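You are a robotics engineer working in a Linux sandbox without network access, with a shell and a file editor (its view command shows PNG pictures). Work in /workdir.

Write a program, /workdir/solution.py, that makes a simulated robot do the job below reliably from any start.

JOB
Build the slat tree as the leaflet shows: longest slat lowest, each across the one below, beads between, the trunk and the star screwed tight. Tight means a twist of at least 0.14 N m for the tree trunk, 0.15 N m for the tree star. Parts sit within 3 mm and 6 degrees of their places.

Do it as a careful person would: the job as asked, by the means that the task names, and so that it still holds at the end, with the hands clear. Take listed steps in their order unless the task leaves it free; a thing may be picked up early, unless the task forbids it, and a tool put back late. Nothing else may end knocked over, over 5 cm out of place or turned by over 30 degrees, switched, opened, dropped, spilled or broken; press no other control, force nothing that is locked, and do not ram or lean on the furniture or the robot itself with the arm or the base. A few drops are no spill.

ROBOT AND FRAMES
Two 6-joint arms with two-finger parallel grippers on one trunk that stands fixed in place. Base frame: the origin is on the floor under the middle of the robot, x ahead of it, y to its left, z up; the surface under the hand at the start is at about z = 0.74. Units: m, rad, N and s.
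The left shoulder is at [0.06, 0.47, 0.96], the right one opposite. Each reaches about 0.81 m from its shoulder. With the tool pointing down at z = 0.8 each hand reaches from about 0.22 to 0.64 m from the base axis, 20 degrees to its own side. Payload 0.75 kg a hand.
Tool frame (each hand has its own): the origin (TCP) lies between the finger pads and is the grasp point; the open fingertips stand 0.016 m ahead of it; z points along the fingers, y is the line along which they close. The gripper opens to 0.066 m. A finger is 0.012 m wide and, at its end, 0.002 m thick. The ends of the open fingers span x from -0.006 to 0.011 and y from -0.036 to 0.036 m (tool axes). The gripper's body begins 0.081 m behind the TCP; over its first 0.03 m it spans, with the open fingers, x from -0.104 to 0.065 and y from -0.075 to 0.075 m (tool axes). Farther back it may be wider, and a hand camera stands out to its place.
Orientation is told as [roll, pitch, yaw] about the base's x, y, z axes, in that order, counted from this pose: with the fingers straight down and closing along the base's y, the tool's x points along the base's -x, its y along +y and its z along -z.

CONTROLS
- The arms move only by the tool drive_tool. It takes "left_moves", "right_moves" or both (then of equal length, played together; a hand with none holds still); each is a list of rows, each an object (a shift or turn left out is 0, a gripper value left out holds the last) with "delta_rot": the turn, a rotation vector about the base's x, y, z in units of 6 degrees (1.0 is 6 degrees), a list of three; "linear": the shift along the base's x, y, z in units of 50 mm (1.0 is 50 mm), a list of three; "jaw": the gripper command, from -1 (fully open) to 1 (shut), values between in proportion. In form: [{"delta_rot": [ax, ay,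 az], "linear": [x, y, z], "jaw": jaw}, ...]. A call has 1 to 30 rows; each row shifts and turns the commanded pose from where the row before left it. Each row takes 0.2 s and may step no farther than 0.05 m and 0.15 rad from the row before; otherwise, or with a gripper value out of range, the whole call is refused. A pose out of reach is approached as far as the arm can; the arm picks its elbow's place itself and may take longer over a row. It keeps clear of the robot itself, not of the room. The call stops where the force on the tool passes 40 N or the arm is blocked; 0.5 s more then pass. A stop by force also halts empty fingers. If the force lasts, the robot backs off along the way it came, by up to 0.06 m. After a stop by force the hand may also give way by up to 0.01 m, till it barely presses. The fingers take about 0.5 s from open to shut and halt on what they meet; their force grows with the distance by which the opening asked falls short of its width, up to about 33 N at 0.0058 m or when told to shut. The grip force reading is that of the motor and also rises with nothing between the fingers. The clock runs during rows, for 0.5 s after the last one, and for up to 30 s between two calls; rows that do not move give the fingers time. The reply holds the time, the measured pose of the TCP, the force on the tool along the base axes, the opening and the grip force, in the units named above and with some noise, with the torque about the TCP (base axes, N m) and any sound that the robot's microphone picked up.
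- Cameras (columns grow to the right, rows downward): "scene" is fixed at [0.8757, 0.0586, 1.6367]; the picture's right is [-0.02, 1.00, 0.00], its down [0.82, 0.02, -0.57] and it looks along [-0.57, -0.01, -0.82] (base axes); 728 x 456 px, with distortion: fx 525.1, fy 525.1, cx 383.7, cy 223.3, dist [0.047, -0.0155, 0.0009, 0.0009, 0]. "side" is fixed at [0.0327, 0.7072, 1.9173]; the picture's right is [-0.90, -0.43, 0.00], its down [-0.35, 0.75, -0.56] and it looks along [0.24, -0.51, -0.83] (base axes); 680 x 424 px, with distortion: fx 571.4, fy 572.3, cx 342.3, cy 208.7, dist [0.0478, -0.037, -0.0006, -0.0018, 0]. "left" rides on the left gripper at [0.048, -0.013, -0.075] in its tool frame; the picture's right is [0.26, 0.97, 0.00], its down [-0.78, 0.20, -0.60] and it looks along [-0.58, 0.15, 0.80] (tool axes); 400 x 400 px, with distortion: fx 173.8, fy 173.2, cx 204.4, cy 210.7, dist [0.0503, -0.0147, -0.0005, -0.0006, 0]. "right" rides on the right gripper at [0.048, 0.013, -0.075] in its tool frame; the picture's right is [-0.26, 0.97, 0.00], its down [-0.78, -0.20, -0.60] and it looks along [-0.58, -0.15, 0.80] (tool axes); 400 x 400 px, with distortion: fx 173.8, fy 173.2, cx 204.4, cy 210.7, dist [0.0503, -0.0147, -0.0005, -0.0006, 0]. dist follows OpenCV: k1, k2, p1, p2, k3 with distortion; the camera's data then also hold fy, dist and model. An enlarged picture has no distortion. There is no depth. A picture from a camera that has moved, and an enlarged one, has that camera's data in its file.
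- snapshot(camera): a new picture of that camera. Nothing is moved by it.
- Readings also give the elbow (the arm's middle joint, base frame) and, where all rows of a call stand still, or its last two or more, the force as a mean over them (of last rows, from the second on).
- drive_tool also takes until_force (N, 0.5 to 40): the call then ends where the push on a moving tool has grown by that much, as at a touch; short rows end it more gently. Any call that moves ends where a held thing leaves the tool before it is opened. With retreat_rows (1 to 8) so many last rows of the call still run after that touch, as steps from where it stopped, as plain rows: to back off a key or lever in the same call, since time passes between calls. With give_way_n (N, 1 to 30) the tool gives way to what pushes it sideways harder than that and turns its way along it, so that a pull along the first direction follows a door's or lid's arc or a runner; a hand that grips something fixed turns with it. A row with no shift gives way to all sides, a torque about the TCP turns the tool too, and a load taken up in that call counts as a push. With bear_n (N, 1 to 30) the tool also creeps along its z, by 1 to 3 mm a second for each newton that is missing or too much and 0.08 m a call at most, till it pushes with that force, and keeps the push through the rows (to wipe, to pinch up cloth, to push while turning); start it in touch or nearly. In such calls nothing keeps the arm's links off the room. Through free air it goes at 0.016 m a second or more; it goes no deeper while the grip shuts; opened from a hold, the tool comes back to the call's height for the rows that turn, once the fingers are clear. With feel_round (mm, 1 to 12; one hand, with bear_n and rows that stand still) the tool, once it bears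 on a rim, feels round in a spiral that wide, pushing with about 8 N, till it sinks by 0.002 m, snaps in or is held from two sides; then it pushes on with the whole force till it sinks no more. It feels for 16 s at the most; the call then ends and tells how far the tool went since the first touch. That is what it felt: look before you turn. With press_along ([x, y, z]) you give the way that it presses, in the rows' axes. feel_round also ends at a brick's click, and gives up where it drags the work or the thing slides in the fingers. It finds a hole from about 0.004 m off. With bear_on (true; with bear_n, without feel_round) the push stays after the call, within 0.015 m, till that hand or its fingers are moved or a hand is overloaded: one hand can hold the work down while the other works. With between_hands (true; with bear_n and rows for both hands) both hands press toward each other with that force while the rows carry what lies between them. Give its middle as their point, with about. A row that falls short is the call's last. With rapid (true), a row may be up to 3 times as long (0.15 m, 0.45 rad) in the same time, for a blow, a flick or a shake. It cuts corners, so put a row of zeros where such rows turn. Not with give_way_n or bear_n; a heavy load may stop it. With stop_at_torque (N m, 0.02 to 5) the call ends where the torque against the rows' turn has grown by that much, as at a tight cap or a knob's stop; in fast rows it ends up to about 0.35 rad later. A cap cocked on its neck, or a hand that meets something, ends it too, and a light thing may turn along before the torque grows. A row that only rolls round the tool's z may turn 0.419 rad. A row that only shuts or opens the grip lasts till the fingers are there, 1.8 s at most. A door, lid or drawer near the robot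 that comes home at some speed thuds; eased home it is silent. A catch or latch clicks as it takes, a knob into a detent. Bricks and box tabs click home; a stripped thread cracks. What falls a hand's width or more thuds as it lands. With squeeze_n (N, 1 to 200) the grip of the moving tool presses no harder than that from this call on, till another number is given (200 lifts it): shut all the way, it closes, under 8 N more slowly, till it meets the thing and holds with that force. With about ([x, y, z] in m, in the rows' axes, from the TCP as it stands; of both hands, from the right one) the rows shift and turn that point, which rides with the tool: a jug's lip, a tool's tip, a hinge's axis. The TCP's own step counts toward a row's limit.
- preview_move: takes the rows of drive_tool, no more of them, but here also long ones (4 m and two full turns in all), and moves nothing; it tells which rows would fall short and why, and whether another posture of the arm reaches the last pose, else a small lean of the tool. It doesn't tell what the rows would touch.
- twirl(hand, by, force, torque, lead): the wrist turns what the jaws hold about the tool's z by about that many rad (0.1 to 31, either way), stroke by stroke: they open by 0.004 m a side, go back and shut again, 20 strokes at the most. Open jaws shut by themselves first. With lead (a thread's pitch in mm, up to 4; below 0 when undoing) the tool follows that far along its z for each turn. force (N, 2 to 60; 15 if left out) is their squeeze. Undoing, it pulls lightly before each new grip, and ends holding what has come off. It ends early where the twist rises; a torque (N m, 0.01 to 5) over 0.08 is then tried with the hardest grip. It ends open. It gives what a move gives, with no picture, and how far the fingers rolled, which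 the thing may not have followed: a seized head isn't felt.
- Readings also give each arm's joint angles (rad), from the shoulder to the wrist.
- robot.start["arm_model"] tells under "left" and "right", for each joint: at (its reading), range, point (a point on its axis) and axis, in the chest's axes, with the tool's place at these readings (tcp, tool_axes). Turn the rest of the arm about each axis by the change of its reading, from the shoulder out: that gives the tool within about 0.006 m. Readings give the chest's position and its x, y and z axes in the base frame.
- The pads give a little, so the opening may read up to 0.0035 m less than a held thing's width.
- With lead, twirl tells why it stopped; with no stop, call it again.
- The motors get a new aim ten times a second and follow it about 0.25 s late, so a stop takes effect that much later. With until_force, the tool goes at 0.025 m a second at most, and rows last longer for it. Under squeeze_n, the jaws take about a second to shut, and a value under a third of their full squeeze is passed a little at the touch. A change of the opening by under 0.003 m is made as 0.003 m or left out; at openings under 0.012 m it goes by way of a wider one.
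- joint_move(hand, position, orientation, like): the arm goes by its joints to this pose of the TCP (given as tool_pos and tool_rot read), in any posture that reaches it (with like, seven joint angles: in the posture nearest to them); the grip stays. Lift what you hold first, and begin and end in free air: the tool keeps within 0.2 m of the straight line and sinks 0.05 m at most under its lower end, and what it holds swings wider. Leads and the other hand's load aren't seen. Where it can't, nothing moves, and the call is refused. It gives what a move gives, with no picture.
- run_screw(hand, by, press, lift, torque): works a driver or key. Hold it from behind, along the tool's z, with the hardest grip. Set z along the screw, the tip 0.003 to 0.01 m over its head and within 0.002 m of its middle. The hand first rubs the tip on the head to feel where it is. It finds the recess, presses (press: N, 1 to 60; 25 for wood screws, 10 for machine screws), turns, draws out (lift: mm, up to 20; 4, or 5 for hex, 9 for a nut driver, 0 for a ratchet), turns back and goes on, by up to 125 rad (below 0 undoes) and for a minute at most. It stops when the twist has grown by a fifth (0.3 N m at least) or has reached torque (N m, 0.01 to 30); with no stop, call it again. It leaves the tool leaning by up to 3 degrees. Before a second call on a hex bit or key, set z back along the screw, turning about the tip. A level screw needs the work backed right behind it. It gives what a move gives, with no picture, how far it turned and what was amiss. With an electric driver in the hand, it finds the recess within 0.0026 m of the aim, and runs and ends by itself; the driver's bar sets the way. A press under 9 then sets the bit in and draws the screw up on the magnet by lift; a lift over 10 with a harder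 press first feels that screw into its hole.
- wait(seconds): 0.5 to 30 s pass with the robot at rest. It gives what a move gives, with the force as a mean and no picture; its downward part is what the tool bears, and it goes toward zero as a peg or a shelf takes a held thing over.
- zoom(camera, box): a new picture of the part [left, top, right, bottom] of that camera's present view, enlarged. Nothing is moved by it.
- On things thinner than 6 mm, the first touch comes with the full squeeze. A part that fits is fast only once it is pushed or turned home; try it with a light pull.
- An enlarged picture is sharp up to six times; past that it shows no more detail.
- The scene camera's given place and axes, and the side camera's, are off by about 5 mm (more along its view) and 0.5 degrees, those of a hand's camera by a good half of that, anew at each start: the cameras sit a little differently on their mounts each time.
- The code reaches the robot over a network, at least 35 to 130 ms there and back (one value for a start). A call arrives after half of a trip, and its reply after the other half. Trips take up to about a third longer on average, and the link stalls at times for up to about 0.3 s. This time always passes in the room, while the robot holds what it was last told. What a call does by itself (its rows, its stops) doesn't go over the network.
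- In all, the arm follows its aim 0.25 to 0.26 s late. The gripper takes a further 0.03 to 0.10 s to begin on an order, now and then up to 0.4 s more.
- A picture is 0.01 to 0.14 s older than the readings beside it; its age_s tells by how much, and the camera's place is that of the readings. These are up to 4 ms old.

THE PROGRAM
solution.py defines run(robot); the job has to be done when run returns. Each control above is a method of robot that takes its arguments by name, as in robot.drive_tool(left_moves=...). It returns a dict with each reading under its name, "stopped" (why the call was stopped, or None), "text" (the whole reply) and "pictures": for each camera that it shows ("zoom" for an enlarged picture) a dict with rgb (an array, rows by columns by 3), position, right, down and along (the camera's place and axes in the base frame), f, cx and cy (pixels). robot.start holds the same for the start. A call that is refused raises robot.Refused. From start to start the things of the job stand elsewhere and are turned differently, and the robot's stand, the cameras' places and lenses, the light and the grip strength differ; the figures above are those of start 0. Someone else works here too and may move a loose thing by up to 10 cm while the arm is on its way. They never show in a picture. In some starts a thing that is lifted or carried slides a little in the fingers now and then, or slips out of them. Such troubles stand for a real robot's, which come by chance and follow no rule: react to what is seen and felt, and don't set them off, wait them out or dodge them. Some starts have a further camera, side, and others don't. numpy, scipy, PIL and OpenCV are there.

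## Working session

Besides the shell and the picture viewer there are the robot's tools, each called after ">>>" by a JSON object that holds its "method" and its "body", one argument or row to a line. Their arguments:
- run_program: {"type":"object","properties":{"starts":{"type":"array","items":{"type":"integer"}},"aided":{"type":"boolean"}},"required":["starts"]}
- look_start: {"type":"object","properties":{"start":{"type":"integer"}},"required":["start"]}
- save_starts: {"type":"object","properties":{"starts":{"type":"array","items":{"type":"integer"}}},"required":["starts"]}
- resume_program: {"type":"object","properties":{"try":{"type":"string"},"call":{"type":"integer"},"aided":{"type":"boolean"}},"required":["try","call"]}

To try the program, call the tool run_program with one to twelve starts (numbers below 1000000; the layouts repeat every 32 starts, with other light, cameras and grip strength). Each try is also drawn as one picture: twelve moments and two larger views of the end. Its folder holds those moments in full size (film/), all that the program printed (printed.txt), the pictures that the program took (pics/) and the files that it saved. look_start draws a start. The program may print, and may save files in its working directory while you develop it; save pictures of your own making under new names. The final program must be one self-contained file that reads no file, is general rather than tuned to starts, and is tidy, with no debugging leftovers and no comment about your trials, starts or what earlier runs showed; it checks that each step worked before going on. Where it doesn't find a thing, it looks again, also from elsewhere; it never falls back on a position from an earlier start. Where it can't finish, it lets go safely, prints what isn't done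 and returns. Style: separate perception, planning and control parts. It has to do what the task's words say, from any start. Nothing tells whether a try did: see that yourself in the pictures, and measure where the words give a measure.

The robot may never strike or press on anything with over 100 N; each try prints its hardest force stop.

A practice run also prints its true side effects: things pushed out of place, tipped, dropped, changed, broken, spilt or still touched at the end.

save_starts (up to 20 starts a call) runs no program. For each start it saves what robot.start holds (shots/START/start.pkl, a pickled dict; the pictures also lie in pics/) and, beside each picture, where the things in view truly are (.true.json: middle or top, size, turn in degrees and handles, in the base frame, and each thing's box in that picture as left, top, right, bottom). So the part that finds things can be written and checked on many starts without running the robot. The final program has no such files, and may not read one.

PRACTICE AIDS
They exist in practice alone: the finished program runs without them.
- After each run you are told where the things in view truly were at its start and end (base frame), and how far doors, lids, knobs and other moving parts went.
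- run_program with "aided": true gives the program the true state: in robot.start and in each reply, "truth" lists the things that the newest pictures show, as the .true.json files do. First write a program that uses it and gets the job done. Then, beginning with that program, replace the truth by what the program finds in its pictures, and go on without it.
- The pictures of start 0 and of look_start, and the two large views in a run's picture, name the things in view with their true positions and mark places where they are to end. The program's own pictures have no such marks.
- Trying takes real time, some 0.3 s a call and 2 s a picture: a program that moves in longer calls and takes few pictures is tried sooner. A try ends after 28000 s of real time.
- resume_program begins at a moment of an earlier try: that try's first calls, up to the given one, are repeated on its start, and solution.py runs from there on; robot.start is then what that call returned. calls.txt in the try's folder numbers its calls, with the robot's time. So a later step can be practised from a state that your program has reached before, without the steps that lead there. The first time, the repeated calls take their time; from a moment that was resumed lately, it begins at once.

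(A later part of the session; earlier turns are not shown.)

```bash
cd /workdir; cat src/10_geometry.py src/20_shapes.py
```

```text
"""Builds the slat tree: trunk on the base, six crossed slats with beads between, star on top.

Parts of this file:
  geometry    rigid motions and the arms' kinematics
  shapes      models of the kit's parts and of the hands
  perception  one filter that fits those models to pictures; it also calibrates arms and cameras
  planning    clearances, grasps, places and paths
  control     moving and gripping with a soft, sticky arm
  job         the leaflet's steps, each with its check
"""
import cv2
import numpy as np
from scipy.spatial import ConvexHull
from scipy.spatial.transform import Rotation

# ======================================================================================
# Geometry
# ======================================================================================

MM = 0.001
DEG = np.pi / 180
UP = np.array([0.0, 0.0, 1.0])
POINTING_DOWN = np.diag([-1.0, 1.0, -1.0])


def norm(v):
    return float(np.linalg.norm(v))


def unit(v):
    return np.asarray(v, float) / max(norm(v), 1e-12)


def wrap(angle, period=2 * np.pi):
    return (angle + period / 2) % period - period / 2


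def turn(vector):
    return Rotation.from_rotvec(vector).as_matrix()


def turn_vector(matrix):
    return Rotation.from_matrix(matrix).as_rotvec()


def turn_x(a):
    return np.array([[1, 0, 0], [0, np.cos(a), -np.sin(a)], [0, np.sin(a), np.cos(a)]])


def turn_y(a):
    return np.array([[np.cos(a), 0, np.sin(a)], [0, 1, 0], [-np.sin(a), 0, np.cos(a)]])


def turn_z(a):
    return np.array([[np.cos(a), -np.sin(a), 0], [np.sin(a), np.cos(a), 0], [0, 0, 1]])


def frame(place=(0, 0, 0), axes=None):
    pose = np.eye(4)
    pose[:3, 3] = place
    if axes is not None:
        pose[:3, :3] = axes
    return pose


def inverse(pose):
    return frame(-pose[:3, :3].T @ pose[:3, 3], pose[:3, :3].T)


def carry(pose, points):
    return np.asarray(points, float) @ pose[:3, :3].T + pose[:3, 3]


def shifted(pose, shift):
    return frame(pose[:3, 3] + shift, pose[:3, :3])


def heading(pose):
    """Direction of the pose's x axis seen from above."""
    return float(np.arctan2(pose[1, 0], pose[0, 0]))


def slant(pose):
    """Angle between the pose's z axis and the vertical."""
    return float(np.arccos(min(1.0, abs(pose[2, 2]))))


def adjoint(pose):
    """Takes a twist (shift, turn) in the pose's own axes to one about the base's origin."""
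    axes = pose[:3, :3]
    return np.block([[axes, np.cross(pose[:3, 3], axes.T).T], [np.zeros((3, 3)), axes]])


def tool_axes(yaw, lean):
    """Tool axes whose fingers point down and, by the lean, forward along the yaw."""
    return turn_z(yaw) @ turn_y(-lean) @ POINTING_DOWN


class Chain:
    """One arm as azimuth, shoulder, elbow, forearm roll, wrist pitch and wrist roll."""

    TO_TOOL = np.array([[0.0, 0, 1], [0, 1, 0], [-1, 0, 0]])

    def __init__(self, model, chest):
        points = carry(chest, model['point'])
        self.shoulder = points[1]
        self.upper = norm(points[3] - points[1])
        self.fore = norm(points[5] - points[3])
        self.hand = norm(carry(chest, model['tcp']) - points[5])

    def links(self, q):
        """Places of the elbow and the wrist, the six joint axes and the tool's pose."""
        a = turn_z(q[0]) @ turn_y(q[1])
        b = a @ turn_y(q[2])
        c = b @ turn_x(q[3]) @ turn_y(q[4])
        elbow = self.shoulder + self.upper * a[:, 0]
        wrist = elbow + self.fore * b[:, 0]
        axes = np.array([UP, a[:, 1], a[:, 1], b[:, 0], c[:, 1], c[:, 0]])
        return elbow, wrist, axes, frame(wrist + self.hand * c[:, 0], c @ turn_x(q[5]) @ self.TO_TOOL)

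    def pose(self, q):
        return self.links(q)[3]

    def twists(self, q):
        elbow, wrist, axes, _ = self.links(q)
        points = np.array([self.shoulder, self.shoulder, elbow, wrist, wrist, wrist])
        return np.vstack([np.cross(points, axes).T, axes.T])

    def wrist(self, pose):
        return pose[:3, 3] - self.hand * pose[:3, 2]

    def stretch(self, pose):
        return norm(self.wrist(pose) - self.shoulder)

    def joints(self, pose):
        d = self.wrist(pose) - self.shoulder
        span, a, b = norm(d), self.upper, self.fore
        azimuth = np.arctan2(d[1], d[0])
        rise = np.arctan2(d[2], np.hypot(d[0], d[1])) + np.arccos(min(1, (a * a + span ** 2 - b * b) / (2 * a * span)))
        bend = np.pi - np.arccos(max(-1, (a * a + b * b - span ** 2) / (2 * a * b)))
        m = (turn_z(azimuth) @ turn_y(bend - rise)).T @ pose[:3, :3] @ self.TO_TOOL.T
        return np.array([azimuth, -rise, bend, np.arctan2(m[1, 0], -m[2, 0]),
                         np.arccos(np.clip(m[0, 0], -1, 1)), np.arctan2(m[0, 1], m[0, 2])])


# ======================================================================================
# Shapes. A part's origin is the middle of its underside, with z along its hole.
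# ======================================================================================

TABLE_Z = 0.74
BASE_RADIUS, BASE_HEIGHT, STUD_TOP = 47 * MM, 24.3 * MM, 36.4 * MM
COLLAR_RADIUS, COLLAR_HEIGHT, ROD_RADIUS, TRUNK_HEIGHT = 13 * MM, 34 * MM, 3 * MM, 186 * MM
SLAT_LENGTHS = [190 * MM, 165 * MM, 140 * MM, 115 * MM, 90 * MM, 65 * MM]
SLAT_WIDTH, SLAT_HEIGHT, HOLE_RADIUS = 23.6 * MM, 10.5 * MM, 3.5 * MM
BEAD_RADIUS, BEAD_HEIGHT = 10.3 * MM, 14.4 * MM
STAR_HEIGHT, STAR_RADIUS, STAR_THICKNESS = 67 * MM, 28 * MM, 11.3 * MM
TRUNK_SEAT, STAR_SEAT = 5 * MM, 8 * MM      # floors of the holder's two pockets
POCKET_OFFSET = 40 * MM
FINGERTIP = 16 * MM                         # ahead of the TCP
FULL_GAP = 66 * MM


class Solid:
    """A convex piece of a thing. Its outline is looked for in pictures unless paint is None."""

    def __init__(self, points, paint, coarse=None):
        self.points, self.paint = np.asarray(points, float), paint
        self.coarse = self.points if coarse is None else coarse
        self.planes = np.unique(ConvexHull(self.coarse).equations.round(6), axis=0)
        self.middle = (self.coarse.min(0) + self.coarse.max(0)) / 2
        self.radius = np.linalg.norm(self.coarse - self.middle, axis=1).max()


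class Rim:
    """A circular edge within a thing's outline, seen only from the side that it faces."""

    def __init__(self, radius, z, paint, facing=1):
        self.points, self.paint, self.facing = rings([(radius, z)], 48), paint, facing
        self.middle, self.radius = np.array([0, 0, z]), radius


def rings(profile, count):
    a = np.arange(count) * 2 * np.pi / count
    return np.concatenate([np.c_[r * np.cos(a), r * np.sin(a), np.full(count, z)] for r, z in profile])


def lathe(profile_mm, paint):
    profile = np.array(profile_mm) * MM
    return Solid(rings(profile, 48), paint, rings(profile, 12))


def box(low_mm, high_mm, paint=None):
    ends = np.array([low_mm, high_mm]) * MM
    return Solid([[x, y, z] for x in ends[:, 0] for y in ends[:, 1] for z in ends[:, 2]], paint)


def hole_rims(height):
    return [Rim(HOLE_RADIUS, height - 0.7 * MM, 'hole'), Rim(HOLE_RADIUS, 0.7 * MM, 'hole', -1)]


def slat_shape(length):
    layers = []
    for z, inset in ((0, 0.6 * MM), (0.6 * MM, 0), (SLAT_HEIGHT - 0.6 * MM, 0), (SLAT_HEIGHT, 0.6 * MM)):
        end, side = length / 2 - 0.3 * MM - 1.41 * inset, SLAT_WIDTH / 2 - inset
        neck = end - 0.92 * side
        layers.append([(x, y, z) for x, y in ((end, 0), (neck, side), (-neck, side), (-end, 0), (-neck, -side), (neck, -side))])
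    return [Solid(np.concatenate(layers), 'green')] + hole_rims(SLAT_HEIGHT)


def bead_shape():
    return [lathe([(8.6, 0), (10, 2.2), (10.3, 4.2), (10.3, 10.2), (10, 12.2), (8.6, 14.4)], 'red')] + hole_rims(BEAD_HEIGHT)


def base_shape():
    return [lathe([(47, 0), (45, 22), (43.1, 24.3)], 'stone'), Rim(43.1 * MM, BASE_HEIGHT, 'stone'),
            lathe([(3.85, 24.3), (3.85, 35.4), (2.85, 36.4)], 'yellow')]


def trunk_shape():
    return [lathe([(12, 0), (12.9, 1), (12.9, 33), (12, 34)], 'brown'),
            lathe([(2.8, 34), (2.8, 185), (1.9, 186)], 'yellow')]


def star_shape():
    middle = np.array([0, STAR_HEIGHT - STAR_RADIUS])
    pieces = [lathe([(11, 0), (11, 11), (8.5, 18), (5, 25)], 'yellow')]
    for k in range(5):
        corners = [middle + r * np.array([np.sin(a), np.cos(a)]) for r, a in
                   ((0, 0), (0.48 * STAR_RADIUS, (72 * k - 36) * DEG), (STAR_RADIUS, 72 * k * DEG),
                    (0.48 * STAR_RADIUS, (72 * k + 36) * DEG))]
        pieces.append(Solid([[x, s * STAR_THICKNESS / 2, z] for x, z in corners for s in (-1, 1)], 'yellow'))
    return pieces


def holder_shape():
    return [box((-74.9, -30, 0), (74.9, 30, 15.3), 'wood')]


def finger_shape(side):
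    """A finger in tool axes, with its pad on the plane y = 0, from sections (half width, y, y, z)."""
    sections = [(7, 0, 2, 16), (12, 0, 9, -10), (19, 5, 17, -38), (29, 7, 27, -52), (27, 7, 27, -81)]
    corners = MM * np.array([[(s * x, side * y, z) for s in (-1, 1) for y in (inner, outer)] for x, inner, outer, z in sections])
    return [Solid(corners[:3].reshape(-1, 3), None), Solid(corners[2:].reshape(-1, 3), None)]


# Balls (x, y, z, radius) in tool axes: the finger rail, the wrist, the bracket and the camera.
PALM_BALLS = MM * np.array(
    [(x, y, -96, 17) for x in (-15, 15) for y in (-60, -36, -12, 12, 36, 60)]
    + [(0, 0, z, 32) for z in (-125, -150, -175, -200)]
    + [(-45, 0, -125, 20), (-80, -10, -110, 25), (-80, 10, -110, 25), (53, -13, -80, 13), (53, 13, -80, 13)], float)
```

```bash
cd /workdir; cat src/30_estimate.py src/32_filter.py
```

```text
# ======================================================================================
# Perception, 1: frames whose poses are estimated, and pictures
# ======================================================================================


class Node:
    """A rigid frame. Its error is a twist in its own axes, held in the filter's columns."""

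    def __init__(self, columns, local, parent=None):
        self.columns, self.local, self.parent = columns, local, parent

    def pose(self):
        return self.local if self.parent is None else self.parent.pose() @ self.local

    def place(self):
        return self.pose()[:3, 3].copy()

    def twists(self, size):
        """How the frame moves with each of the filter's errors."""
        result = np.zeros((6, size)) if self.parent is None else self.parent.twists(size)
        if self.columns is not None:
            result[:, self.columns] = adjoint(self.pose())
        return result

    def value(self):
        return self.local

    def assign(self, value, error):
        self.local = value @ frame(error[:3], turn(error[3:]))


class ArmNode(Node):
    """The tool's true pose: the joints as read, plus their offsets and their sag under gravity."""

    SPREAD = np.r_[np.array([1.5, 2, 2.5, 3, 3, 4]) * DEG, np.array([1, 1, 0.5]) * DEG, [1 * MM] * 3]

    def __init__(self, columns, chain):
        super().__init__(columns, np.zeros(len(self.SPREAD)))
        self.chain, self.read, self.cache = chain, None, (None, None)

    @staticmethod
    def influence(q):
        result = np.hstack([np.eye(6), np.zeros((6, 3))])
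        forearm = np.cos(q[1] + q[2])
        tool = forearm * np.cos(q[4]) - np.sin(q[1] + q[2]) * np.sin(q[4]) * np.cos(q[3])
        result[1, 6] = 0.7 * np.cos(q[1]) + 0.5 * forearm + 0.1 * tool - 0.8
        result[2, 7] = forearm + 0.2 * tool - 0.9
        result[4, 8] = tool
        return result

    def true_pose(self, q):
        return shifted(self.chain.pose(q + self.influence(q) @ self.local[:9]), self.local[9:])

    def joints_for(self, pose):
        """The readings at which the tool truly has this pose."""
        q = self.chain.joints(shifted(pose, -self.local[9:]))
        return q - self.influence(q - self.local[:6]) @ self.local[:9]

    def pose(self):
        key = self.read.tobytes() + self.local.tobytes()
        if key != self.cache[0]:
            self.cache = key, self.true_pose(self.read)
        return self.cache[1]

    def twists(self, size):
        result, influence = np.zeros((6, size)), self.influence(self.read)
        joints = self.chain.twists(self.read + influence @ self.local[:9])
        result[:, self.columns] = np.hstack([joints @ influence, np.eye(6)[:, :3]])
        return result

    def assign(self, value, error):
        self.local = value + error


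class Thing(Node):
    def __init__(self, kind, shape, columns, local, parent=None, length=0.0):
        super().__init__(columns, local, parent)
        self.kind, self.shape, self.length = kind, shape, length
        self.solids = [piece for piece in shape if isinstance(piece, Solid)]
        self.credit = 1     # grows with the views that confirm it


def sample(image, pixels):
    """Bilinear samples of an image at an array of (column, row)."""
    flat = np.ascontiguousarray(pixels, np.float32).reshape(-1, 2)
    rows = -(-max(len(flat), 1) // 1000)
    padded = np.zeros((rows * 1000, 2), np.float32)
    padded[:len(flat)] = flat
    values = cv2.remap(image, padded.reshape(rows, 1000, 2), None, cv2.INTER_LINEAR, borderMode=cv2.BORDER_REPLICATE)
    return values.reshape((-1,) + image.shape[2:])[:len(flat)].reshape(pixels.shape[:-1] + image.shape[2:])


def given_pose(picture):
    left, _, right = np.linalg.svd(np.array([picture['right'], picture['down'], picture['along']], float).T)
    return frame(picture['position'], left @ right)


def white_of(rgb):
    """A camera's colour cast, from the bright and nearly grey pixels."""
    pixels = rgb[::2, ::2].reshape(-1, 3).astype(float)
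    grey = pixels[(pixels.max(1) > 110) & (pixels.max(1) < 250) & (pixels.min(1) > 0.75 * pixels.max(1))]
    if len(grey) < 300:
        return np.array([1.05, 1.0, 0.92])
    white = np.median(grey, axis=0)
    return white / white[1]


class Lens:
    def __init__(self, picture):
        self.focal = np.array([picture['f'], picture.get('fy') or picture['f']], float)
        self.centre = np.array([picture['cx'], picture['cy']], float)
        self.distortion = picture.get('dist')
        self.size = np.array(picture['rgb'].shape[1::-1])

    def pixels(self, points):
        """Pixels of points that are given in the camera's axes."""
        depth = np.maximum(points[..., 2], 1e-3)
        x, y = points[..., 0] / depth, points[..., 1] / depth
        if self.distortion is not None:
            k1, k2, p1, p2, k3 = self.distortion
            r2 = np.minimum(x * x + y * y, 3.0)
            gain = 1 + k1 * r2 + k2 * r2 ** 2 + k3 * r2 ** 3
            x, y = x * gain + 2 * p1 * x * y + p2 * (r2 + 2 * x * x), y * gain + p1 * (r2 + 2 * y * y) + 2 * p2 * x * y
        return np.clip(np.stack([x, y], -1) * self.focal + self.centre, -2e4, 2e4)

    def rays(self, pixels):
        pixels = np.asarray(pixels, float)
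        rays = np.concatenate([(pixels - self.centre) / self.focal, np.ones(pixels.shape[:-1] + (1,))], -1)
        for _ in range(5):
            rays[..., :2] += (pixels - self.pixels(rays)) / self.focal
        return rays

    def shows(self, pixels, border=0):
        return ((pixels >= border) & (pixels <= self.size - 1 - border)).all(-1)


class Camera(Node):
    def __init__(self, name, columns, local, parent, picture):
        super().__init__(columns, local, parent)
        self.name, self.given, self.lens, self.white = name, local, Lens(picture), white_of(picture['rgb'])


class View:
    """A picture, with maps that are about 1 where it has a paint's colour and 0 where it is grey."""

    TINTS = ('green', 'red', 'yellow', 'wood')

    def __init__(self, camera, picture):
        self.camera, self.lens = camera, Lens(picture)
        self.rgb = (picture['rgb'] / camera.white).astype(np.float32)
        clipped = np.clip((picture['rgb'].min(-1, keepdims=True) - 225.0) / 25, 0, 1).astype(np.float32)
        self.rgb += clipped * (self.rgb[..., 1:2] - self.rgb)
        self.smooth = cv2.GaussianBlur(self.rgb, (0, 0), 0.7)
        red, green, blue = np.moveaxis(np.log(self.smooth + 6), -1, 0)
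        a, b = red - green, green - blue
        yellow = np.minimum(np.minimum((b - a) / 0.33, b / 0.6), (a + 0.08) / 0.2)
        self.maps = {'green': np.minimum(-a / 0.28, (b + 0.08) / 0.3), 'red': (a - np.abs(b)) / 0.6, 'yellow': yellow,
                     'wood': np.minimum(np.minimum(a / 0.22, b / 0.27), np.minimum(1.5 - 5 * (b - a), 1.0 - 10 * (a - b))),
                     'stone': np.minimum(1.3 - 6 * np.hypot(a, b), (green - 3.3) / 0.8)}
        self.maps['brown'] = np.minimum(np.minimum(a / 0.35, b / 0.25), 2 - 3.5 * (a - b))
        self.maps = {paint: np.clip(values, 0, 1) for paint, values in self.maps.items()}

    def pixels(self, points):
        return self.lens.pixels(carry(inverse(self.camera.pose()), points))

    def slopes(self, points):
        """Pixels per metre, as an array of points by 2 by 3."""
        steps = self.pixels(points[:, None] + 1e-5 * np.vstack([np.eye(3), np.zeros(3)]))
        return ((steps[:, :3] - steps[:, 3:]) / 1e-5).transpose(0, 2, 1)

    def on_level(self, pixels, z):
        """Where the rays through pixels meet a height; far away for those that never do."""
        pose = self.camera.pose()
        rays = self.lens.rays(pixels) @ pose[:3, :3].T
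        return pose[:3, 3] + rays * ((z - pose[2, 3]) / np.minimum(rays[..., 2], -1e-3))[..., None]

    def paint(self, name, pixels):
        return sample(self.maps[name], pixels)

    def find_edges(self, paint, pixels, normals, reach):
        """For outline points: how far along its normal the picture has each edge, and whether it has one."""
        steps = np.arange(-np.ceil(reach.max()) - 3, np.ceil(reach.max()) + 3.1, 0.5)
        lines = pixels[:, None] + normals[:, None] * steps[None, :, None]
        rows, inner = np.arange(len(pixels)), np.arange(6, len(steps) - 7)
        nearness = np.where(np.abs(steps[inner]) <= reach[:, None], np.exp(-(steps[inner] / reach[:, None]) ** 2), 0)
        if paint in self.TINTS:
            painted = self.paint(paint, lines) > 0.5
            score = nearness * (painted[:, inner] & ~painted[:, inner + 1] & ~painted[:, inner + 4])
            best = inner[score.argmax(1)]
            colours = sample(self.rgb, lines[rows[:, None], best[:, None] + np.arange(-6, 7)])
            # Only the hue that the ground lacks is measured, so shadows beside the edge have no say.
            ground = colours[:, 10:].mean(1) + 1
            hue = colours[:, :4].mean(1) + 1
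            hue -= ground * ((hue * ground).sum(1) / (ground ** 2).sum(1))[:, None]
            tint = np.einsum('nsc,nc->ns', colours, hue / (np.linalg.norm(hue, axis=1)[:, None] + 1e-6))
            peak = tint[:, :7].argmax(1)
            inside, outside = tint[rows, peak], tint[:, 10:].mean(1)
            cover = np.clip((tint - outside[:, None]) / np.maximum(inside - outside, 1)[:, None], 0, 1)
            cover[np.arange(13) < peak[:, None]] = 1
            offset = steps[best - 6] + 0.5 * (cover.sum(1) - 0.5)
            found = (score.max(1) > 0) & (inside - outside > 4)
        else:
            colours = sample(self.smooth, lines)
            change = colours[:, 2:] - colours[:, :-2]
            level = colours[:, 1:-1].mean(-1) + 25
            strength = (change.mean(-1) if paint in ('hole', 'black') else np.linalg.norm(change, axis=-1) / 1.7) / level
            here, before, after = strength[:, inner - 1], strength[:, inner - 2], strength[:, inner]
            good = (here >= before) & (here > after) & (here > (0.012 if paint == 'stone' else 0.03))
            if paint in self.maps:
                good &= self.paint(paint, lines[:, inner - 4]) > 0.5
            score = nearness * good * np.sqrt(np.maximum(here, 0))
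            k = score.argmax(1)
            here, before, after = here[rows, k], before[rows, k], after[rows, k]
            offset = steps[inner[k]] + 0.25 * (after - before) / np.maximum(2 * here - before - after, 1e-9)
            found = score.max(1) > 0
        return offset, found & self.lens.shows(pixels + normals * offset[:, None], 3)


def outline(view, thing, piece, count=90):
    """Points on a piece's outline (in the thing's axes) and their outward normals in the picture."""
    nothing = np.zeros((0, 3)), np.zeros((0, 2))
    to_camera = inverse(view.camera.pose()) @ thing.pose()
    points, seen = piece.points, carry(to_camera, piece.points)
    if seen[:, 2].max() < 0.02:
        return nothing
    if isinstance(piece, Rim):
        eye = inverse(to_camera)[:3, 3] - piece.middle
        if piece.facing * eye[2] < 0.4 * norm(eye) or piece.radius * view.lens.focal[0] < 5 * norm(eye):
            return nothing
    if seen[:, 2].min() < 0.015:
        front = seen[:, 2] >= 0.015
        a, b = np.meshgrid(np.flatnonzero(front), np.flatnonzero(~front))
        share = ((seen[a, 2] - 0.015) / (seen[a, 2] - seen[b, 2]))[..., None]
        points = np.vstack([points[front], (points[a] * (1 - share) + points[b] * share).reshape(-1, 3)])
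        seen = carry(to_camera, points)
    flat = seen[:, :2] / seen[:, 2:] * view.lens.focal + view.lens.centre
    if (flat.max(0) < 0).any() or (flat.min(0) > view.lens.size).any():
        return nothing
    a = cv2.convexHull(flat.astype(np.float32), returnPoints=False)[:, 0]
    b = np.roll(a, -1)
    sides = flat[b] - flat[a]
    lengths = np.linalg.norm(sides, axis=1) + 1e-9
    ends = np.r_[0, np.cumsum(lengths)]
    along = np.arange(1.0, ends[-1], max(2.0, ends[-1] / 3000))
    k = np.searchsorted(ends, along) - 1
    share = (along - ends[k]) / lengths[k]
    share = (share * seen[a[k], 2] / (share * seen[a[k], 2] + (1 - share) * seen[b[k], 2]))[:, None]
    samples = points[a[k]] * (1 - share) + points[b[k]] * share
    normals = np.c_[sides[k, 1], -sides[k, 0]] / lengths[k, None]
    normals *= np.sign(((flat[a[k]] - flat[a].mean(0)) * normals).sum(1))[:, None]
    keep = np.flatnonzero(view.lens.shows(view.lens.pixels(carry(to_camera, samples)), 4))
    keep = keep[::max(1, len(keep) // count)]
    return samples[keep], normals[keep]


def ray_spans(eye, points, pose, solid, margin):
    """Where the rays from the eye (0) through the points (1) enter and leave a slightly grown solid."""
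    back = inverse(pose)
    start = carry(back, eye)
    rates = (carry(back, points) - start) @ solid.planes[:, :3].T
    room = margin - (solid.planes[:, :3] @ start + solid.planes[:, 3])
    crossing = room / np.where(np.abs(rates) < 1e-12, 1e-12, rates)
    return np.where(rates < 0, crossing, -np.inf).max(1), np.where(rates >= 0, crossing, np.inf).min(1)


def ray_gaps(eye, points, middles):
    """For each ray and each of some places: how near it passes, and where along it."""
    rays, towards = points - eye, middles - eye
    along = np.maximum(rays @ towards.T / (rays ** 2).sum(1)[:, None], 0)
    squares = (towards ** 2).sum(1) - along ** 2 * (rays ** 2).sum(1)[:, None]
    return np.sqrt(np.maximum(squares, 0)), along


# ======================================================================================
# Perception, 2: the filter
# ======================================================================================


def spread(flat=0.0, yaw=0.0, rise=0.0, tilt=0.0):
    """Standard deviations of a twist; flat and rise in mm, yaw and tilt in degrees."""
    return np.array([flat * MM, flat * MM, rise * MM, tilt * DEG, tilt * DEG, yaw * DEG])


class Trace:
    """The visible part of one piece's outline in one view, and where the picture has it."""

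    def __init__(self, thing, piece, points, normals):
        self.thing, self.piece, self.points, self.normals = thing, piece, points, normals
        self.targets = self.found = self.reach = None

    def linearise(self, view, camera_twists):
        """Pixels of the points, and how they move along their normals with the filter's errors."""
        points = carry(self.thing.pose(), self.points)
        slopes = np.einsum('ni,nij->nj', self.normals, view.slopes(points))
        twists = self.thing.twists(camera_twists.shape[1]) - camera_twists
        return view.pixels(points), np.c_[slopes, np.cross(points, slopes)], twists

    def misses(self, view):
        return ((view.pixels(carry(self.thing.pose(), self.points)) - self.targets) * self.normals).sum(1)


class Sighting:
    """How much of a thing's outline a view should show, and which share of that it does."""

    def __init__(self, points=0, matched=0):
        self.points, self.share = points, matched / max(points, 1)
        self.seen = points >= 8 and self.share >= 0.6
        self.missing = points >= 8 and not self.seen


class Filter:
    """An iterated Kalman filter over the poses of all frames, measured by outline edges."""

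    def __init__(self):
        self.nodes, self.things, self.hands = [], [], []
        self.covariance = np.zeros((0, 0))
        self.random = np.random.default_rng(0)

    def allot(self, deviations):
        size = len(self.covariance)
        self.covariance = np.pad(self.covariance, (0, len(deviations)))
        columns = np.arange(size, size + len(deviations))
        self.covariance[columns, columns] = np.square(deviations)
        return columns

    def enter(self, node):
        self.nodes.append(node)
        if isinstance(node, Thing):
            self.things.append(node)
        return node

    def forget(self, thing):
        self.nodes.remove(thing)
        self.things.remove(thing)
        first, count = thing.columns[0], len(thing.columns)
        self.covariance = np.delete(np.delete(self.covariance, thing.columns, 0), thing.columns, 1)
        for node in self.nodes:
            if node.columns[0] > first:
                node.columns = node.columns - count

    def loosen(self, node, deviations):
        self.covariance[node.columns, node.columns] += np.square(deviations)

    def reset(self, node, local, parent, deviations):
        """Puts a frame somewhere anew, with no memory of what was known about it."""
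        node.local, node.parent = local, parent
        self.covariance[node.columns] = 0
        self.covariance[:, node.columns] = 0
        self.loosen(node, deviations)

    def attach(self, thing, parent, deviations):
        """Lets a thing ride with another frame from now on, keeping what is known of its pose."""
        size, pose = len(self.covariance), thing.pose()
        twists = thing.twists(size) - (0 if parent is None else parent.twists(size))
        change = np.eye(size)
        change[thing.columns] = adjoint(inverse(pose)) @ twists
        self.covariance = change @ self.covariance @ change.T
        thing.local, thing.parent = (pose if parent is None else inverse(parent.pose()) @ pose), parent
        self.loosen(thing, deviations)

    def sight(self, thing, camera, deviations):
        """Takes a thing's place as read off a picture, so that it shares that camera's errors."""
        size, pose = len(self.covariance), thing.pose()
        ray, twists = pose[:3, 3] - camera.place(), camera.twists(size)
        moves = twists[:3] + np.cross(twists[3:].T, pose[:3, 3]).T
        moves -= np.outer(ray / ray[2], moves[2])
        change = np.eye(size)
        change[thing.columns] = np.vstack([pose[:3, :3].T @ moves, np.outer(pose[2, :3], twists[5])])
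        self.covariance = change @ self.covariance @ change.T
        self.loosen(thing, deviations)

    def doubt(self, node, other, point):
        """Covariance of the shift of one frame against another at a point."""
        size = len(self.covariance)
        twists = node.twists(size) - (0 if other is None else other.twists(size))
        moves = twists[:3] + np.cross(twists[3:].T, point).T
        return moves @ self.covariance @ moves.T

    def apply(self, values, error):
        for node, value in zip(self.nodes, values):
            node.assign(value, error[node.columns])

    def hidden(self, view, points, paints, owners):
        """Which points lie behind something, or before their own colour. Owners are (thing, piece) and rows."""
        eye, result = view.camera.place(), np.zeros(len(points), bool)
        for thing in self.things + [finger for hand in self.hands for finger in hand.fingers]:
            pose, margin = thing.pose(), (1.5 if thing.kind == 'finger' else 0.7) * MM
            gaps = ray_gaps(eye, points, carry(pose, [solid.middle for solid in thing.solids]))[0]
            for solid, gap in zip(thing.solids, gaps.T):
                near = (gap < solid.radius + 2 * margin) & ~result
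                for owner, piece, rows in owners:
                    if owner is thing and (piece is solid or not isinstance(piece, Solid)):
                        near[rows] = False
                rows = np.flatnonzero(near)
                if len(rows):
                    enters, leaves = ray_spans(eye, points[rows], pose, solid, margin)
                    behind = (paints[rows] == solid.paint) & (solid.paint != 'stone')
                    result[rows[(enters < leaves) & (leaves > 0) & ((enters < 1) | behind)]] = True
        for hand in self.hands:
            if view.camera.parent is not hand.tool:
                balls = hand.body_balls(hand.arm.read)
                gaps, along = ray_gaps(eye, points, balls[:, :3])
                result |= ((gaps < balls[:, 3]) & (along < 1)).any(1)
        return result

    def shows(self, view, thing, points, paint=''):
        """Which of some points on or beside a thing are open to view."""
        hidden = self.hidden(view, points, np.full(len(points), paint), [(thing, None, slice(None))])
        return view.lens.shows(view.pixels(points), 2) & ~hidden

    def traces(self, view, things):
        """The parts of the things' outlines that a view should show."""
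        traces = [Trace(thing, piece, *outline(view, thing, piece))
                  for thing in things for piece in thing.shape if piece.paint]
        traces = [trace for trace in traces if len(trace.points)]
        if not traces:
            return []
        ends = np.cumsum([len(trace.points) for trace in traces])
        owners = [(trace.thing, trace.piece, slice(end - len(trace.points), end)) for trace, end in zip(traces, ends)]
        points = np.concatenate([carry(trace.thing.pose(), trace.points) for trace in traces])
        paints = np.concatenate([np.full(len(trace.points), trace.piece.paint) for trace in traces])
        keep = ~self.hidden(view, points, paints, owners)
        for trace, (_, _, rows) in zip(traces, owners):
            trace.points, trace.normals = trace.points[keep[rows]], trace.normals[keep[rows]]
        return [trace for trace in traces if len(trace.points) >= 3]

    def search(self, view, things):
        """The error, among many likely ones, that lays the outlines best on the picture's colours."""
        size = len(self.covariance)
        traces = [trace for trace in self.traces(view, things) if trace.piece.paint in View.TINTS]
        if not traces:
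            return np.zeros(size)
        camera_twists, probes = view.camera.twists(size), []
        for trace in traces:
            every = max(1, len(trace.points) // 14)
            points = carry(trace.thing.pose(), trace.points[::every])
            slopes = view.slopes(points)
            moves = np.concatenate([slopes, np.cross(points[:, None], slopes)], -1)
            pixels = view.pixels(points)
            probes.append((trace, pixels, trace.normals[::every], moves, trace.thing.twists(size) - camera_twists))
        values, vectors = np.linalg.eigh(self.covariance)
        root = vectors * np.sqrt(np.maximum(values, 0))
        modes = np.concatenate([(moves @ (twists @ root)).reshape(-1, size) for *_, moves, twists in probes])
        _, sizes, directions = np.linalg.svd(modes, full_matrices=False)
        sizes = sizes / np.sqrt(len(modes) / 2)
        count = min(int((sizes > 1.0).sum()), 8)
        if count == 0 or sizes[0] < 2:
            return np.zeros(size)
        basis, best, width = root @ directions[:count].T, np.zeros(count), 1.3
        for _ in range(4):
            blur = float(np.clip(0.2 * width * sizes[0], 1.0, 12.0))
            maps = {paint: cv2.GaussianBlur(view.maps[paint], (0, 0), blur) for paint in {t.piece.paint for t in traces}}
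            tries = best + width * self.random.standard_normal((900, count))
            tries[0], tries[1] = best, 0
            score = -0.1 * (tries ** 2).sum(1)
            for trace, pixels, normals, moves, twists in probes:
                moved = pixels + np.einsum('nij,sj->sni', moves @ (twists @ basis), tries)
                image = maps[trace.piece.paint]
                contrast = sample(image, moved - blur * normals) - sample(image, moved + 1.5 * blur * normals)
                score += contrast.sum(1)
            best, width = tries[score.argmax()], 0.45 * width
        return basis @ best

    def fit(self, view, things, start):
        """Moves the estimate to the picture's edges. Gives the new covariance and the sightings."""
        size, values = len(self.covariance), [node.value() for node in self.nodes]
        error, covariance = start, self.covariance
        for step in range(6):
            self.apply(values, error)
            traces, camera_twists = self.traces(view, things), view.camera.twists(size)
            for trace in traces:
                pixels, rows, twists = trace.linearise(view, camera_twists)
                deviation = np.sqrt(np.maximum(((rows @ (twists @ covariance @ twists.T)) * rows).sum(1), 0))
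                trace.reach = np.clip(2.5 * deviation + max(2.0, 5 - step), 0, 10 + view.lens.focal[0] / 40)
                offset, trace.found = view.find_edges(trace.piece.paint, pixels, trace.normals, trace.reach)
                trace.targets = pixels + trace.normals * offset[:, None]
            for _ in range(2):
                information, pull = self.normal_equations(view, traces, max(0.0, 1 - step / 4))
                covariance = np.linalg.solve(np.eye(size) + self.covariance @ information, self.covariance)
                error = covariance @ (information @ error - pull)
                self.apply(values, error)
        counts = {thing: np.zeros(2) for thing in things}
        for trace in traces:
            if trace.piece.paint != 'hole':
                close = np.abs(trace.misses(view)) < 1.2 + 1.2 * self.pixel_noise(view, trace)
                counts[trace.thing] += len(close), (close & trace.found).sum()
        return (covariance + covariance.T) / 2, {thing: Sighting(*count) for thing, count in counts.items()}

    @staticmethod
    def pixel_noise(view, trace):
        """An edge's error in pixels: the picture's own, and the model's tenth of a millimetre."""
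        distance = norm(carry(trace.thing.pose(), trace.points.mean(0)) - view.camera.place())
        faint = 1.0 if trace.piece.paint in ('green', 'red', 'yellow', 'black') else 2.0
        return faint * np.hypot(0.35, 0.1 * MM * view.lens.focal[0] / distance)

    def normal_equations(self, view, traces, caution):
        size = len(self.covariance)
        information, pull, camera_twists = np.zeros((size, size)), np.zeros(size), view.camera.twists(size)
        for trace in traces:
            if trace.found.sum() < 3:
                continue
            pixels, rows, twists = trace.linearise(view, camera_twists)
            misses = ((pixels - trace.targets) * trace.normals).sum(1)
            noise = self.pixel_noise(view, trace)
            scale = 1.5 * noise + caution * 0.5 * trace.reach
            weights = trace.found / (1 + (misses / scale) ** 2) ** 2 / (noise + caution * 0.25 * trace.reach) ** 2
            weights *= min(0.5, 20 / len(weights))
            # An outline may also look evenly too thick or too thin; that is estimated and dropped.
            total, leverage = weights.sum() + 1 / noise ** 2, weights @ rows
            information += twists.T @ (rows.T @ (rows * weights[:, None]) - np.outer(leverage, leverage) / total) @ twists
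            pull += twists.T @ (rows.T @ (weights * misses) - leverage * (weights @ misses) / total)
        return information, pull

    def trial(self, view, thing):
        """How well a thing could be fitted to a view, and its pose then. Changes nothing."""
        values, still = [node.value() for node in self.nodes], np.zeros(len(self.covariance))
        sighting, local = self.fit(view, [thing], still)[1][thing], thing.local
        self.apply(values, still)
        return sighting, local

    def update(self, view, things):
        """Takes in a view. Things that it doesn't show where they should be have no say."""
        values, still = [node.value() for node in self.nodes], np.zeros(len(self.covariance))
        sightings, things = {}, list(things)
        while things:
            covariance, found = self.fit(view, things, self.search(view, things))
            sightings.update(found)
            doubtful = [thing for thing in things if found[thing].points and found[thing].share < 0.6]
            if not doubtful:
                self.covariance = covariance
                break
            self.apply(values, still)
            worst = min(found[thing].share for thing in doubtful)
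            things = [thing for thing in things if thing not in doubtful or found[thing].share > max(0.4, worst)]
        return sightings
```

```bash
cd /workdir; cat src/34_hand.py src/36_scene.py src/50_control.py
```

```text
class HandModel:
    """What is known of one hand: the arm's errors, the tool, its camera and its fingers."""

    PLAY = spread(0.5, 0.15, 0.5, 0.15)     # what the arm's model leaves unexplained

    def __init__(self, world, name, start):
        chest = frame(start['chest position'], np.array(start['chest axes'], float).T)
        model = start['arm_model'][name]
        self.world, self.name, self.gap = world, name, FULL_GAP
        self.chain = Chain(model, chest)
        self.arm = world.enter(ArmNode(world.allot(ArmNode.SPREAD), self.chain))
        self.tool = world.enter(Node(world.allot(self.PLAY), np.eye(4), self.arm))
        self.fingers = [Thing('finger', finger_shape(side), None, np.eye(4), self.tool) for side in (-1, 1)]
        self.reading = None
        self.take_reply(start)
        picture = start['pictures'][name]
        mount = inverse(self.reading) @ given_pose(picture)
        self.camera = world.enter(Camera(name, world.allot(spread(2.5, 0.4, 3.5, 0.4)), mount, self.tool, picture))

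    def take_reply(self, reply):
        axes = Rotation.from_euler('xyz', reply[self.name + '_tool_rot']).as_matrix() @ POINTING_DOWN
        self.take_reading(frame(reply[self.name + '_tool_pos'], axes))
        self.gap = reply[self.name + '_finger_gap']
        for side, finger in zip((-1, 1), self.fingers):
            finger.local = frame((0, side * self.gap / 2, 0))

    def take_reading(self, reading):
        """The farther the tool has gone, the less is left of what was learnt about its play."""
        if self.reading is not None:
            step = inverse(self.reading) @ reading
            way = max(0.0, norm(step[:3, 3]) + 0.15 * norm(turn_vector(step[:3, :3])) - 0.7 * MM)
            kept, columns = np.exp(-way / 0.12), self.tool.columns
            play = self.tool.local
            self.tool.local = frame(kept * play[:3, 3], turn(kept * turn_vector(play[:3, :3])))
            self.world.covariance[columns] *= kept
            self.world.covariance[:, columns] *= kept
            self.world.loosen(self.tool, self.PLAY * np.sqrt(1 - kept ** 2))
        self.reading, self.arm.read = reading, self.chain.joints(reading)

    def body_balls(self, q):
        """Balls (x, y, z, radius) that fill the arm and the hand without its fingers."""
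        elbow, wrist, _, _ = self.chain.links(q)
        share = np.linspace(0, 1, 7)[:, None]
        links = np.vstack([self.chain.shoulder + share * (elbow - self.chain.shoulder), elbow + share * (wrist - elbow)])
        palm = np.c_[carry(self.arm.true_pose(q), PALM_BALLS[:, :3]), PALM_BALLS[:, 3]]
        return np.vstack([np.c_[links, np.full(len(links), 45 * MM)], palm])



# ======================================================================================
# Perception, 3: finding the kit's parts
# ======================================================================================

SHAPES = {'bead': bead_shape, 'base': base_shape, 'trunk': trunk_shape, 'star': star_shape, 'holder': holder_shape}
ZONE = np.array([[0.13, -0.42], [0.80, 0.42]])      # the part of the room that is searched
ON_TABLE = spread(3, 5, 0.1, 0.05)
IN_POCKET = spread(1.5, 15, 0.3, 0.7)


class Blob:
    """A patch of one colour, laid on a level: its middle, length, width and direction."""

    def __init__(self, view, contour, z):
        pixels = contour[:, 0].astype(float)
        middle, sides, angle = cv2.minAreaRect(view.on_level(pixels, z)[:, :2].astype(np.float32) / MM)
        self.middle = np.array(middle) * MM
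        ray = np.r_[self.middle, z] - view.camera.place()
        self.pixel = norm(ray) / view.lens.focal[0]
        self.length, self.width = max(sides) * MM + self.pixel, min(sides) * MM + self.pixel
        self.yaw = angle * DEG + (np.pi / 2 if sides[1] > sides[0] else 0)
        self.smear = ray[:2] / max(-ray[2], 0.01)     # how far a unit of height is thrown along the level
        self.whole = view.lens.shows(pixels, 2).all()

    def smear_along(self, yaw):
        return abs(self.smear @ [np.cos(yaw), np.sin(yaw)])


def blobs(view, mask, z):
    contours = cv2.findContours(mask.astype(np.uint8), cv2.RETR_EXTERNAL, cv2.CHAIN_APPROX_SIMPLE)[0]
    found = [Blob(view, contour, z) for contour in contours if len(contour) >= 3]
    return [blob for blob in found if blob.whole and norm(blob.smear) < 2
            and (blob.middle > ZONE[0]).all() and (blob.middle < ZONE[1]).all()]


def resting(place, yaw=0.0, rise=0.0):
    return frame((place[0], place[1], TABLE_Z + rise), turn_z(yaw))


def slat_guesses(view, free):
    for blob in blobs(view, (view.maps['green'] > 0.45) & free, TABLE_Z + SLAT_HEIGHT / 2):
        length = blob.length - 0.7 * SLAT_HEIGHT * blob.smear_along(blob.yaw)
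        width = blob.width - SLAT_HEIGHT * blob.smear_along(blob.yaw + np.pi / 2)
        if abs(width - SLAT_WIDTH) < 9 * MM:
            yield [(resting(blob.middle, blob.yaw), ON_TABLE, size) for size in SLAT_LENGTHS
                   if abs(size - 4 * MM - length) < 8 * MM + 0.06 * size]


def bead_guesses(view, free):
    for blob in blobs(view, (view.maps['red'] > 0.5) & free, TABLE_Z + BEAD_HEIGHT / 2):
        if 12 * MM < blob.width < 27 * MM and 16 * MM < blob.length < (27 + 18 * norm(blob.smear)) * MM:
            yield [(resting(blob.middle), ON_TABLE, 0)]


def base_guesses(view, free):
    """The stone has no colour of its own, so each brass speck is tried as its stud."""
    red, green, blue = np.moveaxis(np.log(view.smooth + 6), -1, 0)
    brass = np.where(red > green - 0.02, np.minimum(green - blue, 3 * (2 * green - red - blue) + 0.2), 0)
    for blob in blobs(view, (brass > 0.2) & free, TABLE_Z + (BASE_HEIGHT + STUD_TOP) / 2):
        if 3 * MM < blob.width < 13 * MM and blob.length < (14 + 15 * norm(blob.smear)) * MM:
            around = np.r_[blob.middle, TABLE_Z + BASE_HEIGHT] + rings([(35 * MM, 0)], 16)
            if view.paint('stone', view.pixels(around)).mean() > 0.5:
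                yield [(resting(blob.middle), ON_TABLE, 0)]


def holder_guesses(view, free):
    """The trunk and the star cut the board's picture, so it is sought as a rectangle, not as a patch."""
    step = 4 * MM
    grid = np.stack(np.meshgrid(*[np.arange(*ends, step) for ends in ZONE.T], indexing='ij'), -1)
    pixels = view.pixels(np.dstack([grid, np.full(grid.shape[:2], TABLE_Z + 10 * MM)]))
    wood = view.paint('wood', pixels) * view.lens.shows(pixels) * sample(free.astype(np.float32), pixels)
    offsets, yaws = np.stack(np.meshgrid(*[np.arange(-26, 27) * step] * 2, indexing='ij'), -1), np.arange(0, np.pi, 6 * DEG)
    scores = []
    for yaw in yaws:
        outside = (np.abs(offsets @ turn_z(yaw)[:2, :2]) - [75 * MM, 30 * MM]).max(-1)
        core, ring = outside < 0, (outside > 8 * MM) & (outside < 22 * MM)
        scores.append(cv2.filter2D(wood, -1, (core / core.sum() - 2 * ring / ring.sum()).astype(np.float32)))
    k, i, j = np.unravel_index(np.argmax(scores), np.shape(scores))
    if scores[k][i, j] > 0.25:
        yield [(resting(grid[i, j], yaws[k]), spread(5, 5, 0.1, 0.05), 0)]


class Scene:
    """What is known of the room, and the means to learn more from the cameras."""

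    def __init__(self, robot, world):
        self.robot, self.world = robot, world
        self.cameras = {hand.name: hand.camera for hand in world.hands}
        for name, picture in robot.start['pictures'].items():
            if name not in self.cameras:
                self.cameras[name] = world.enter(
                    Camera(name, world.allot(spread(5, 0.5, 8, 0.5)), given_pose(picture), None, picture))

    def all(self, kind):
        return [thing for thing in self.world.things if thing.kind == kind]

    def loose(self, kind, length=0.0):
        """The things of a kind that lie about, the best confirmed first."""
        return sorted((thing for thing in self.all(kind) if thing.length == length and thing.parent is None),
                      key=lambda thing: -thing.credit)

    def view(self, name, picture):
        for hand in self.world.hands:
            if hand.name == name:
                hand.take_reading(given_pose(picture) @ inverse(hand.camera.given))
        return View(self.cameras[name], picture)

    def snapshot(self, name):
        return self.view(name, self.robot.snapshot(camera=name)['pictures'][name])

    def close_up(self, name, point, radius):
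        """An enlarged view of a ball, or None where that camera doesn't face it."""
        camera = self.cameras[name]
        seen = carry(inverse(camera.pose()), point)
        middle = camera.lens.pixels(seen)
        if seen[2] < 0.03 or not camera.lens.shows(middle, 8):
            return None
        half = max(radius * camera.lens.focal[0] * norm(seen) / seen[2] ** 2, camera.lens.size.max() / 16)
        box = np.clip([middle - half, middle + half], 0, camera.lens.size).ravel()
        return self.view(name, self.robot.zoom(camera=name, box=box.tolist())['pictures']['zoom'])

    def study(self, view):
        """Fits what is known to a view and tells how well each thing showed."""
        for thing in self.world.things:
            self.world.loosen(thing, spread(0.05, 0.03))
        sightings = self.world.update(view, self.world.things)
        for thing, sighting in sightings.items():
            if thing.kind == 'slat' and sighting.seen and self.slat_ends(view, thing) < 0:
                sighting.seen, sighting.missing = False, True
        return sightings

    def slat_ends(self, view, slat):
        """-1 where an end isn't where its length says, 1 where both are, 0 where that can't be seen."""
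        half = slat.length / 2
        along = np.array([half - 8 * MM, 8 * MM - half, half + 9 * MM, -half - 9 * MM])
        local = np.c_[along, np.zeros(4), np.full(4, SLAT_HEIGHT)]
        eye = carry(inverse(slat.pose()), view.camera.place())
        local[2:, 2] *= np.sign(along[2:]) * (along[2:] - eye[0]) > 0
        points = carry(slat.pose(), local)
        shown = self.world.shows(view, slat, points, 'green')
        wrong = (view.paint('green', view.pixels(points)) > 0.4) != [True, True, False, False]
        return -1 if (wrong & shown).any() else int(shown.all())

    def take_stock(self, view):
        """Drops loose things that a view doesn't bear out, and adds those that it shows anew."""
        sightings = self.study(view)
        for thing, sighting in sightings.items():
            thing.credit = min(thing.credit + sighting.seen, 3) - 2 * sighting.missing
            if thing.credit <= 0 and thing.parent is None and not any(t.parent is thing for t in self.world.things):
                self.world.forget(thing)
        free = self.unexplained(view, [thing for thing, sighting in sightings.items() if not sighting.missing])
        for kind, guesses in (('holder', holder_guesses), ('base', base_guesses), ('slat', slat_guesses), ('bead', bead_guesses)):
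            if kind in ('slat', 'bead') or not any(thing.credit > 1 for thing in self.all(kind)):
                for options in guesses(view, free):
                    self.adopt(view, kind, options)
                if kind == 'holder':
                    self.search_pockets(view)

    def search_pockets(self, view):
        for holder in self.loose('holder')[:1]:
            for kind, seat in (('star', STAR_SEAT), ('trunk', TRUNK_SEAT)):
                if not self.all(kind):
                    self.adopt(view, kind, [(holder.pose() @ frame((side * POCKET_OFFSET, 0, seat)), IN_POCKET, 0)
                                            for side in (-1, 1)])

    @staticmethod
    def unexplained(view, things):
        mask = np.ones(view.rgb.shape[:2], np.uint8)
        for thing in things:
            for solid in thing.solids:
                seen = carry(inverse(view.camera.pose()) @ thing.pose(), solid.coarse)
                if seen[:, 2].min() > 0.02:
                    cv2.fillConvexPoly(mask, cv2.convexHull(view.lens.pixels(seen).round().astype(np.int32)), 0)
        return cv2.erode(mask, np.ones((5, 5), np.uint8)) > 0

    def add(self, view, kind, pose, deviations, length):
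        shape = slat_shape(length) if kind == 'slat' else SHAPES[kind]()
        thing = self.world.enter(Thing(kind, shape, self.world.allot(deviations), pose, None, length))
        self.world.sight(thing, view.camera, deviations)
        return thing

    def adopt(self, view, kind, options):
        """Tries guesses at one thing, each a pose, its spread and a length, and keeps the best that fits."""
        best, best_share = None, 0.55 if kind in ('trunk', 'star', 'holder') else 0.7
        for pose, deviations, length in options:
            thing = self.add(view, kind, pose, deviations, length)
            sighting, thing.local = self.world.trial(view, thing)
            if sighting.points >= 12 and sighting.share > best_share and (kind != 'slat' or self.slat_ends(view, thing) > 0):
                best, best_share = (thing.local, deviations, length), sighting.share
            self.world.forget(thing)
        if best:
            self.world.update(view, [self.add(view, kind, *best)])

# ======================================================================================
# Control
# ======================================================================================


def line(start, end, step):
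    """Poses on the straight way between two, without the first, at most a step apart."""
    shift, rotation = end[:3, 3] - start[:3, 3], turn_vector(end[:3, :3] @ start[:3, :3].T)
    count = int(max(1, np.ceil(norm(shift) / step), np.ceil(norm(rotation) / (4 * step))))
    return [frame(start[:3, 3] + k / count * shift, turn(k / count * rotation) @ start[:3, :3]) for k in range(1, count + 1)]


def row(start, end):
    return {'linear': ((end[:3, 3] - start[:3, 3]) / (50 * MM)).tolist(),
            'delta_rot': (turn_vector(end[:3, :3] @ start[:3, :3].T) / (6 * DEG)).tolist()}


STILL = {'linear': [0.0, 0.0, 0.0]}


class Hand(HandModel):
    """Moves one arm. A joint that turns back is first led across the dead band of its friction."""

    SAG = np.array([0, -15, -10, 0, 4, 0]) / 1000
    DRAG = np.array([2.2, 12, 9, 3.5, 5, 2]) / 1000

    def __init__(self, robot, world, name):
        super().__init__(world, name, robot.start)
        self.robot, self.sense = robot, np.zeros(6)
        self.aim = POINTING_DOWN        # the commanded axes

    def pose(self):
        return self.tool.pose()

    def joints_for(self, pose):
        return self.arm.joints_for(pose @ inverse(self.tool.local))

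    def call(self, control, **arguments):
        reply = getattr(self.robot, control)(**arguments)
        for hand in self.world.hands:
            hand.take_reply(reply)
        return reply

    def drive(self, rows, **options):
        for first in range(0, len(rows), 30):
            reply = self.call('drive_tool', **{self.name + '_moves': rows[first:first + 30]}, **options)
            if reply['stopped']:
                self.sense, self.aim = np.zeros(6), self.reading[:3, :3]
                break
            for step in rows[first:first + 30]:
                self.aim = turn(6 * DEG * np.array(step.get('delta_rot', (0, 0, 0)))) @ self.aim
        return reply

    def follow(self, path, rest=1, **options):
        """Takes the joints through a list of readings."""
        rows, last = [], self.arm.read
        command = self.chain.pose(last + self.SAG + self.DRAG * self.sense)
        for q in path:
            self.sense, last = np.clip(self.sense + (q - last) / 0.0005, -1, 1), q
            for pose in line(command, self.chain.pose(q + self.SAG + self.DRAG * self.sense), 0.036):
                rows.append(row(command, pose))
                command = pose
        return self.drive(rows + [STILL] * rest, **options)

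    def slide(self, pose, step=10 * MM, **options):
        return self.follow([self.joints_for(p) for p in line(self.pose(), pose, step)], **options)

    def swing(self, q, **options):
        start = self.arm.read
        count = int(np.ceil(np.abs(q - start).max() / 0.08)) + 2
        ease = (1 - np.cos(np.arange(1, count + 1) / count * np.pi)) / 2
        return self.follow([start + share * (q - start) for share in ease], **options)

    def nudge(self, shift, step=2.5 * MM, rest=2, **options):
        """A short straight shift. Only the waist is led, since the other joints keep their sense."""
        azimuth = self.arm.read[0]
        across = np.array([-np.sin(azimuth), np.cos(azimuth), 0])
        sideways, lead = shift @ across, np.zeros(3)
        if abs(sideways) < 0.3 * MM:
            shift = shift - sideways * across
        else:
            radius = norm((self.tool.place() - self.chain.shoulder)[:2])
            lead = (np.sign(sideways) - self.sense[0]) * self.DRAG[0] * radius * across
            self.sense[0] = np.sign(sideways)
        count, before = int(np.ceil(norm(shift) / step + 1e-6)), self.arm.read
        rows = [row(np.eye(4), frame(shift / count + (k == 0) * lead)) for k in range(count)]
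        reply = self.drive(rows + [STILL] * rest, **options)
        moved = self.arm.read - before
        self.sense[1:] = np.where(np.abs(moved) > 0.004, np.sign(moved), self.sense)[1:]
        return reply

    def grip(self, gap, **options):
        return self.drive([{'jaw': float(np.clip(1 - 2 * gap / FULL_GAP, -1, 1))}], **options)

    def roll(self, angle, step=0.4, rest=1, **options):
        """Turns the last joint alone; positive is clockwise as the hand sees it."""
        count = int(np.ceil(abs(angle) / step))
        spin = {'delta_rot': (self.aim[:, 2] * angle / count / (6 * DEG)).tolist()}
        return self.drive([spin] * count + [STILL] * rest, **options)
```

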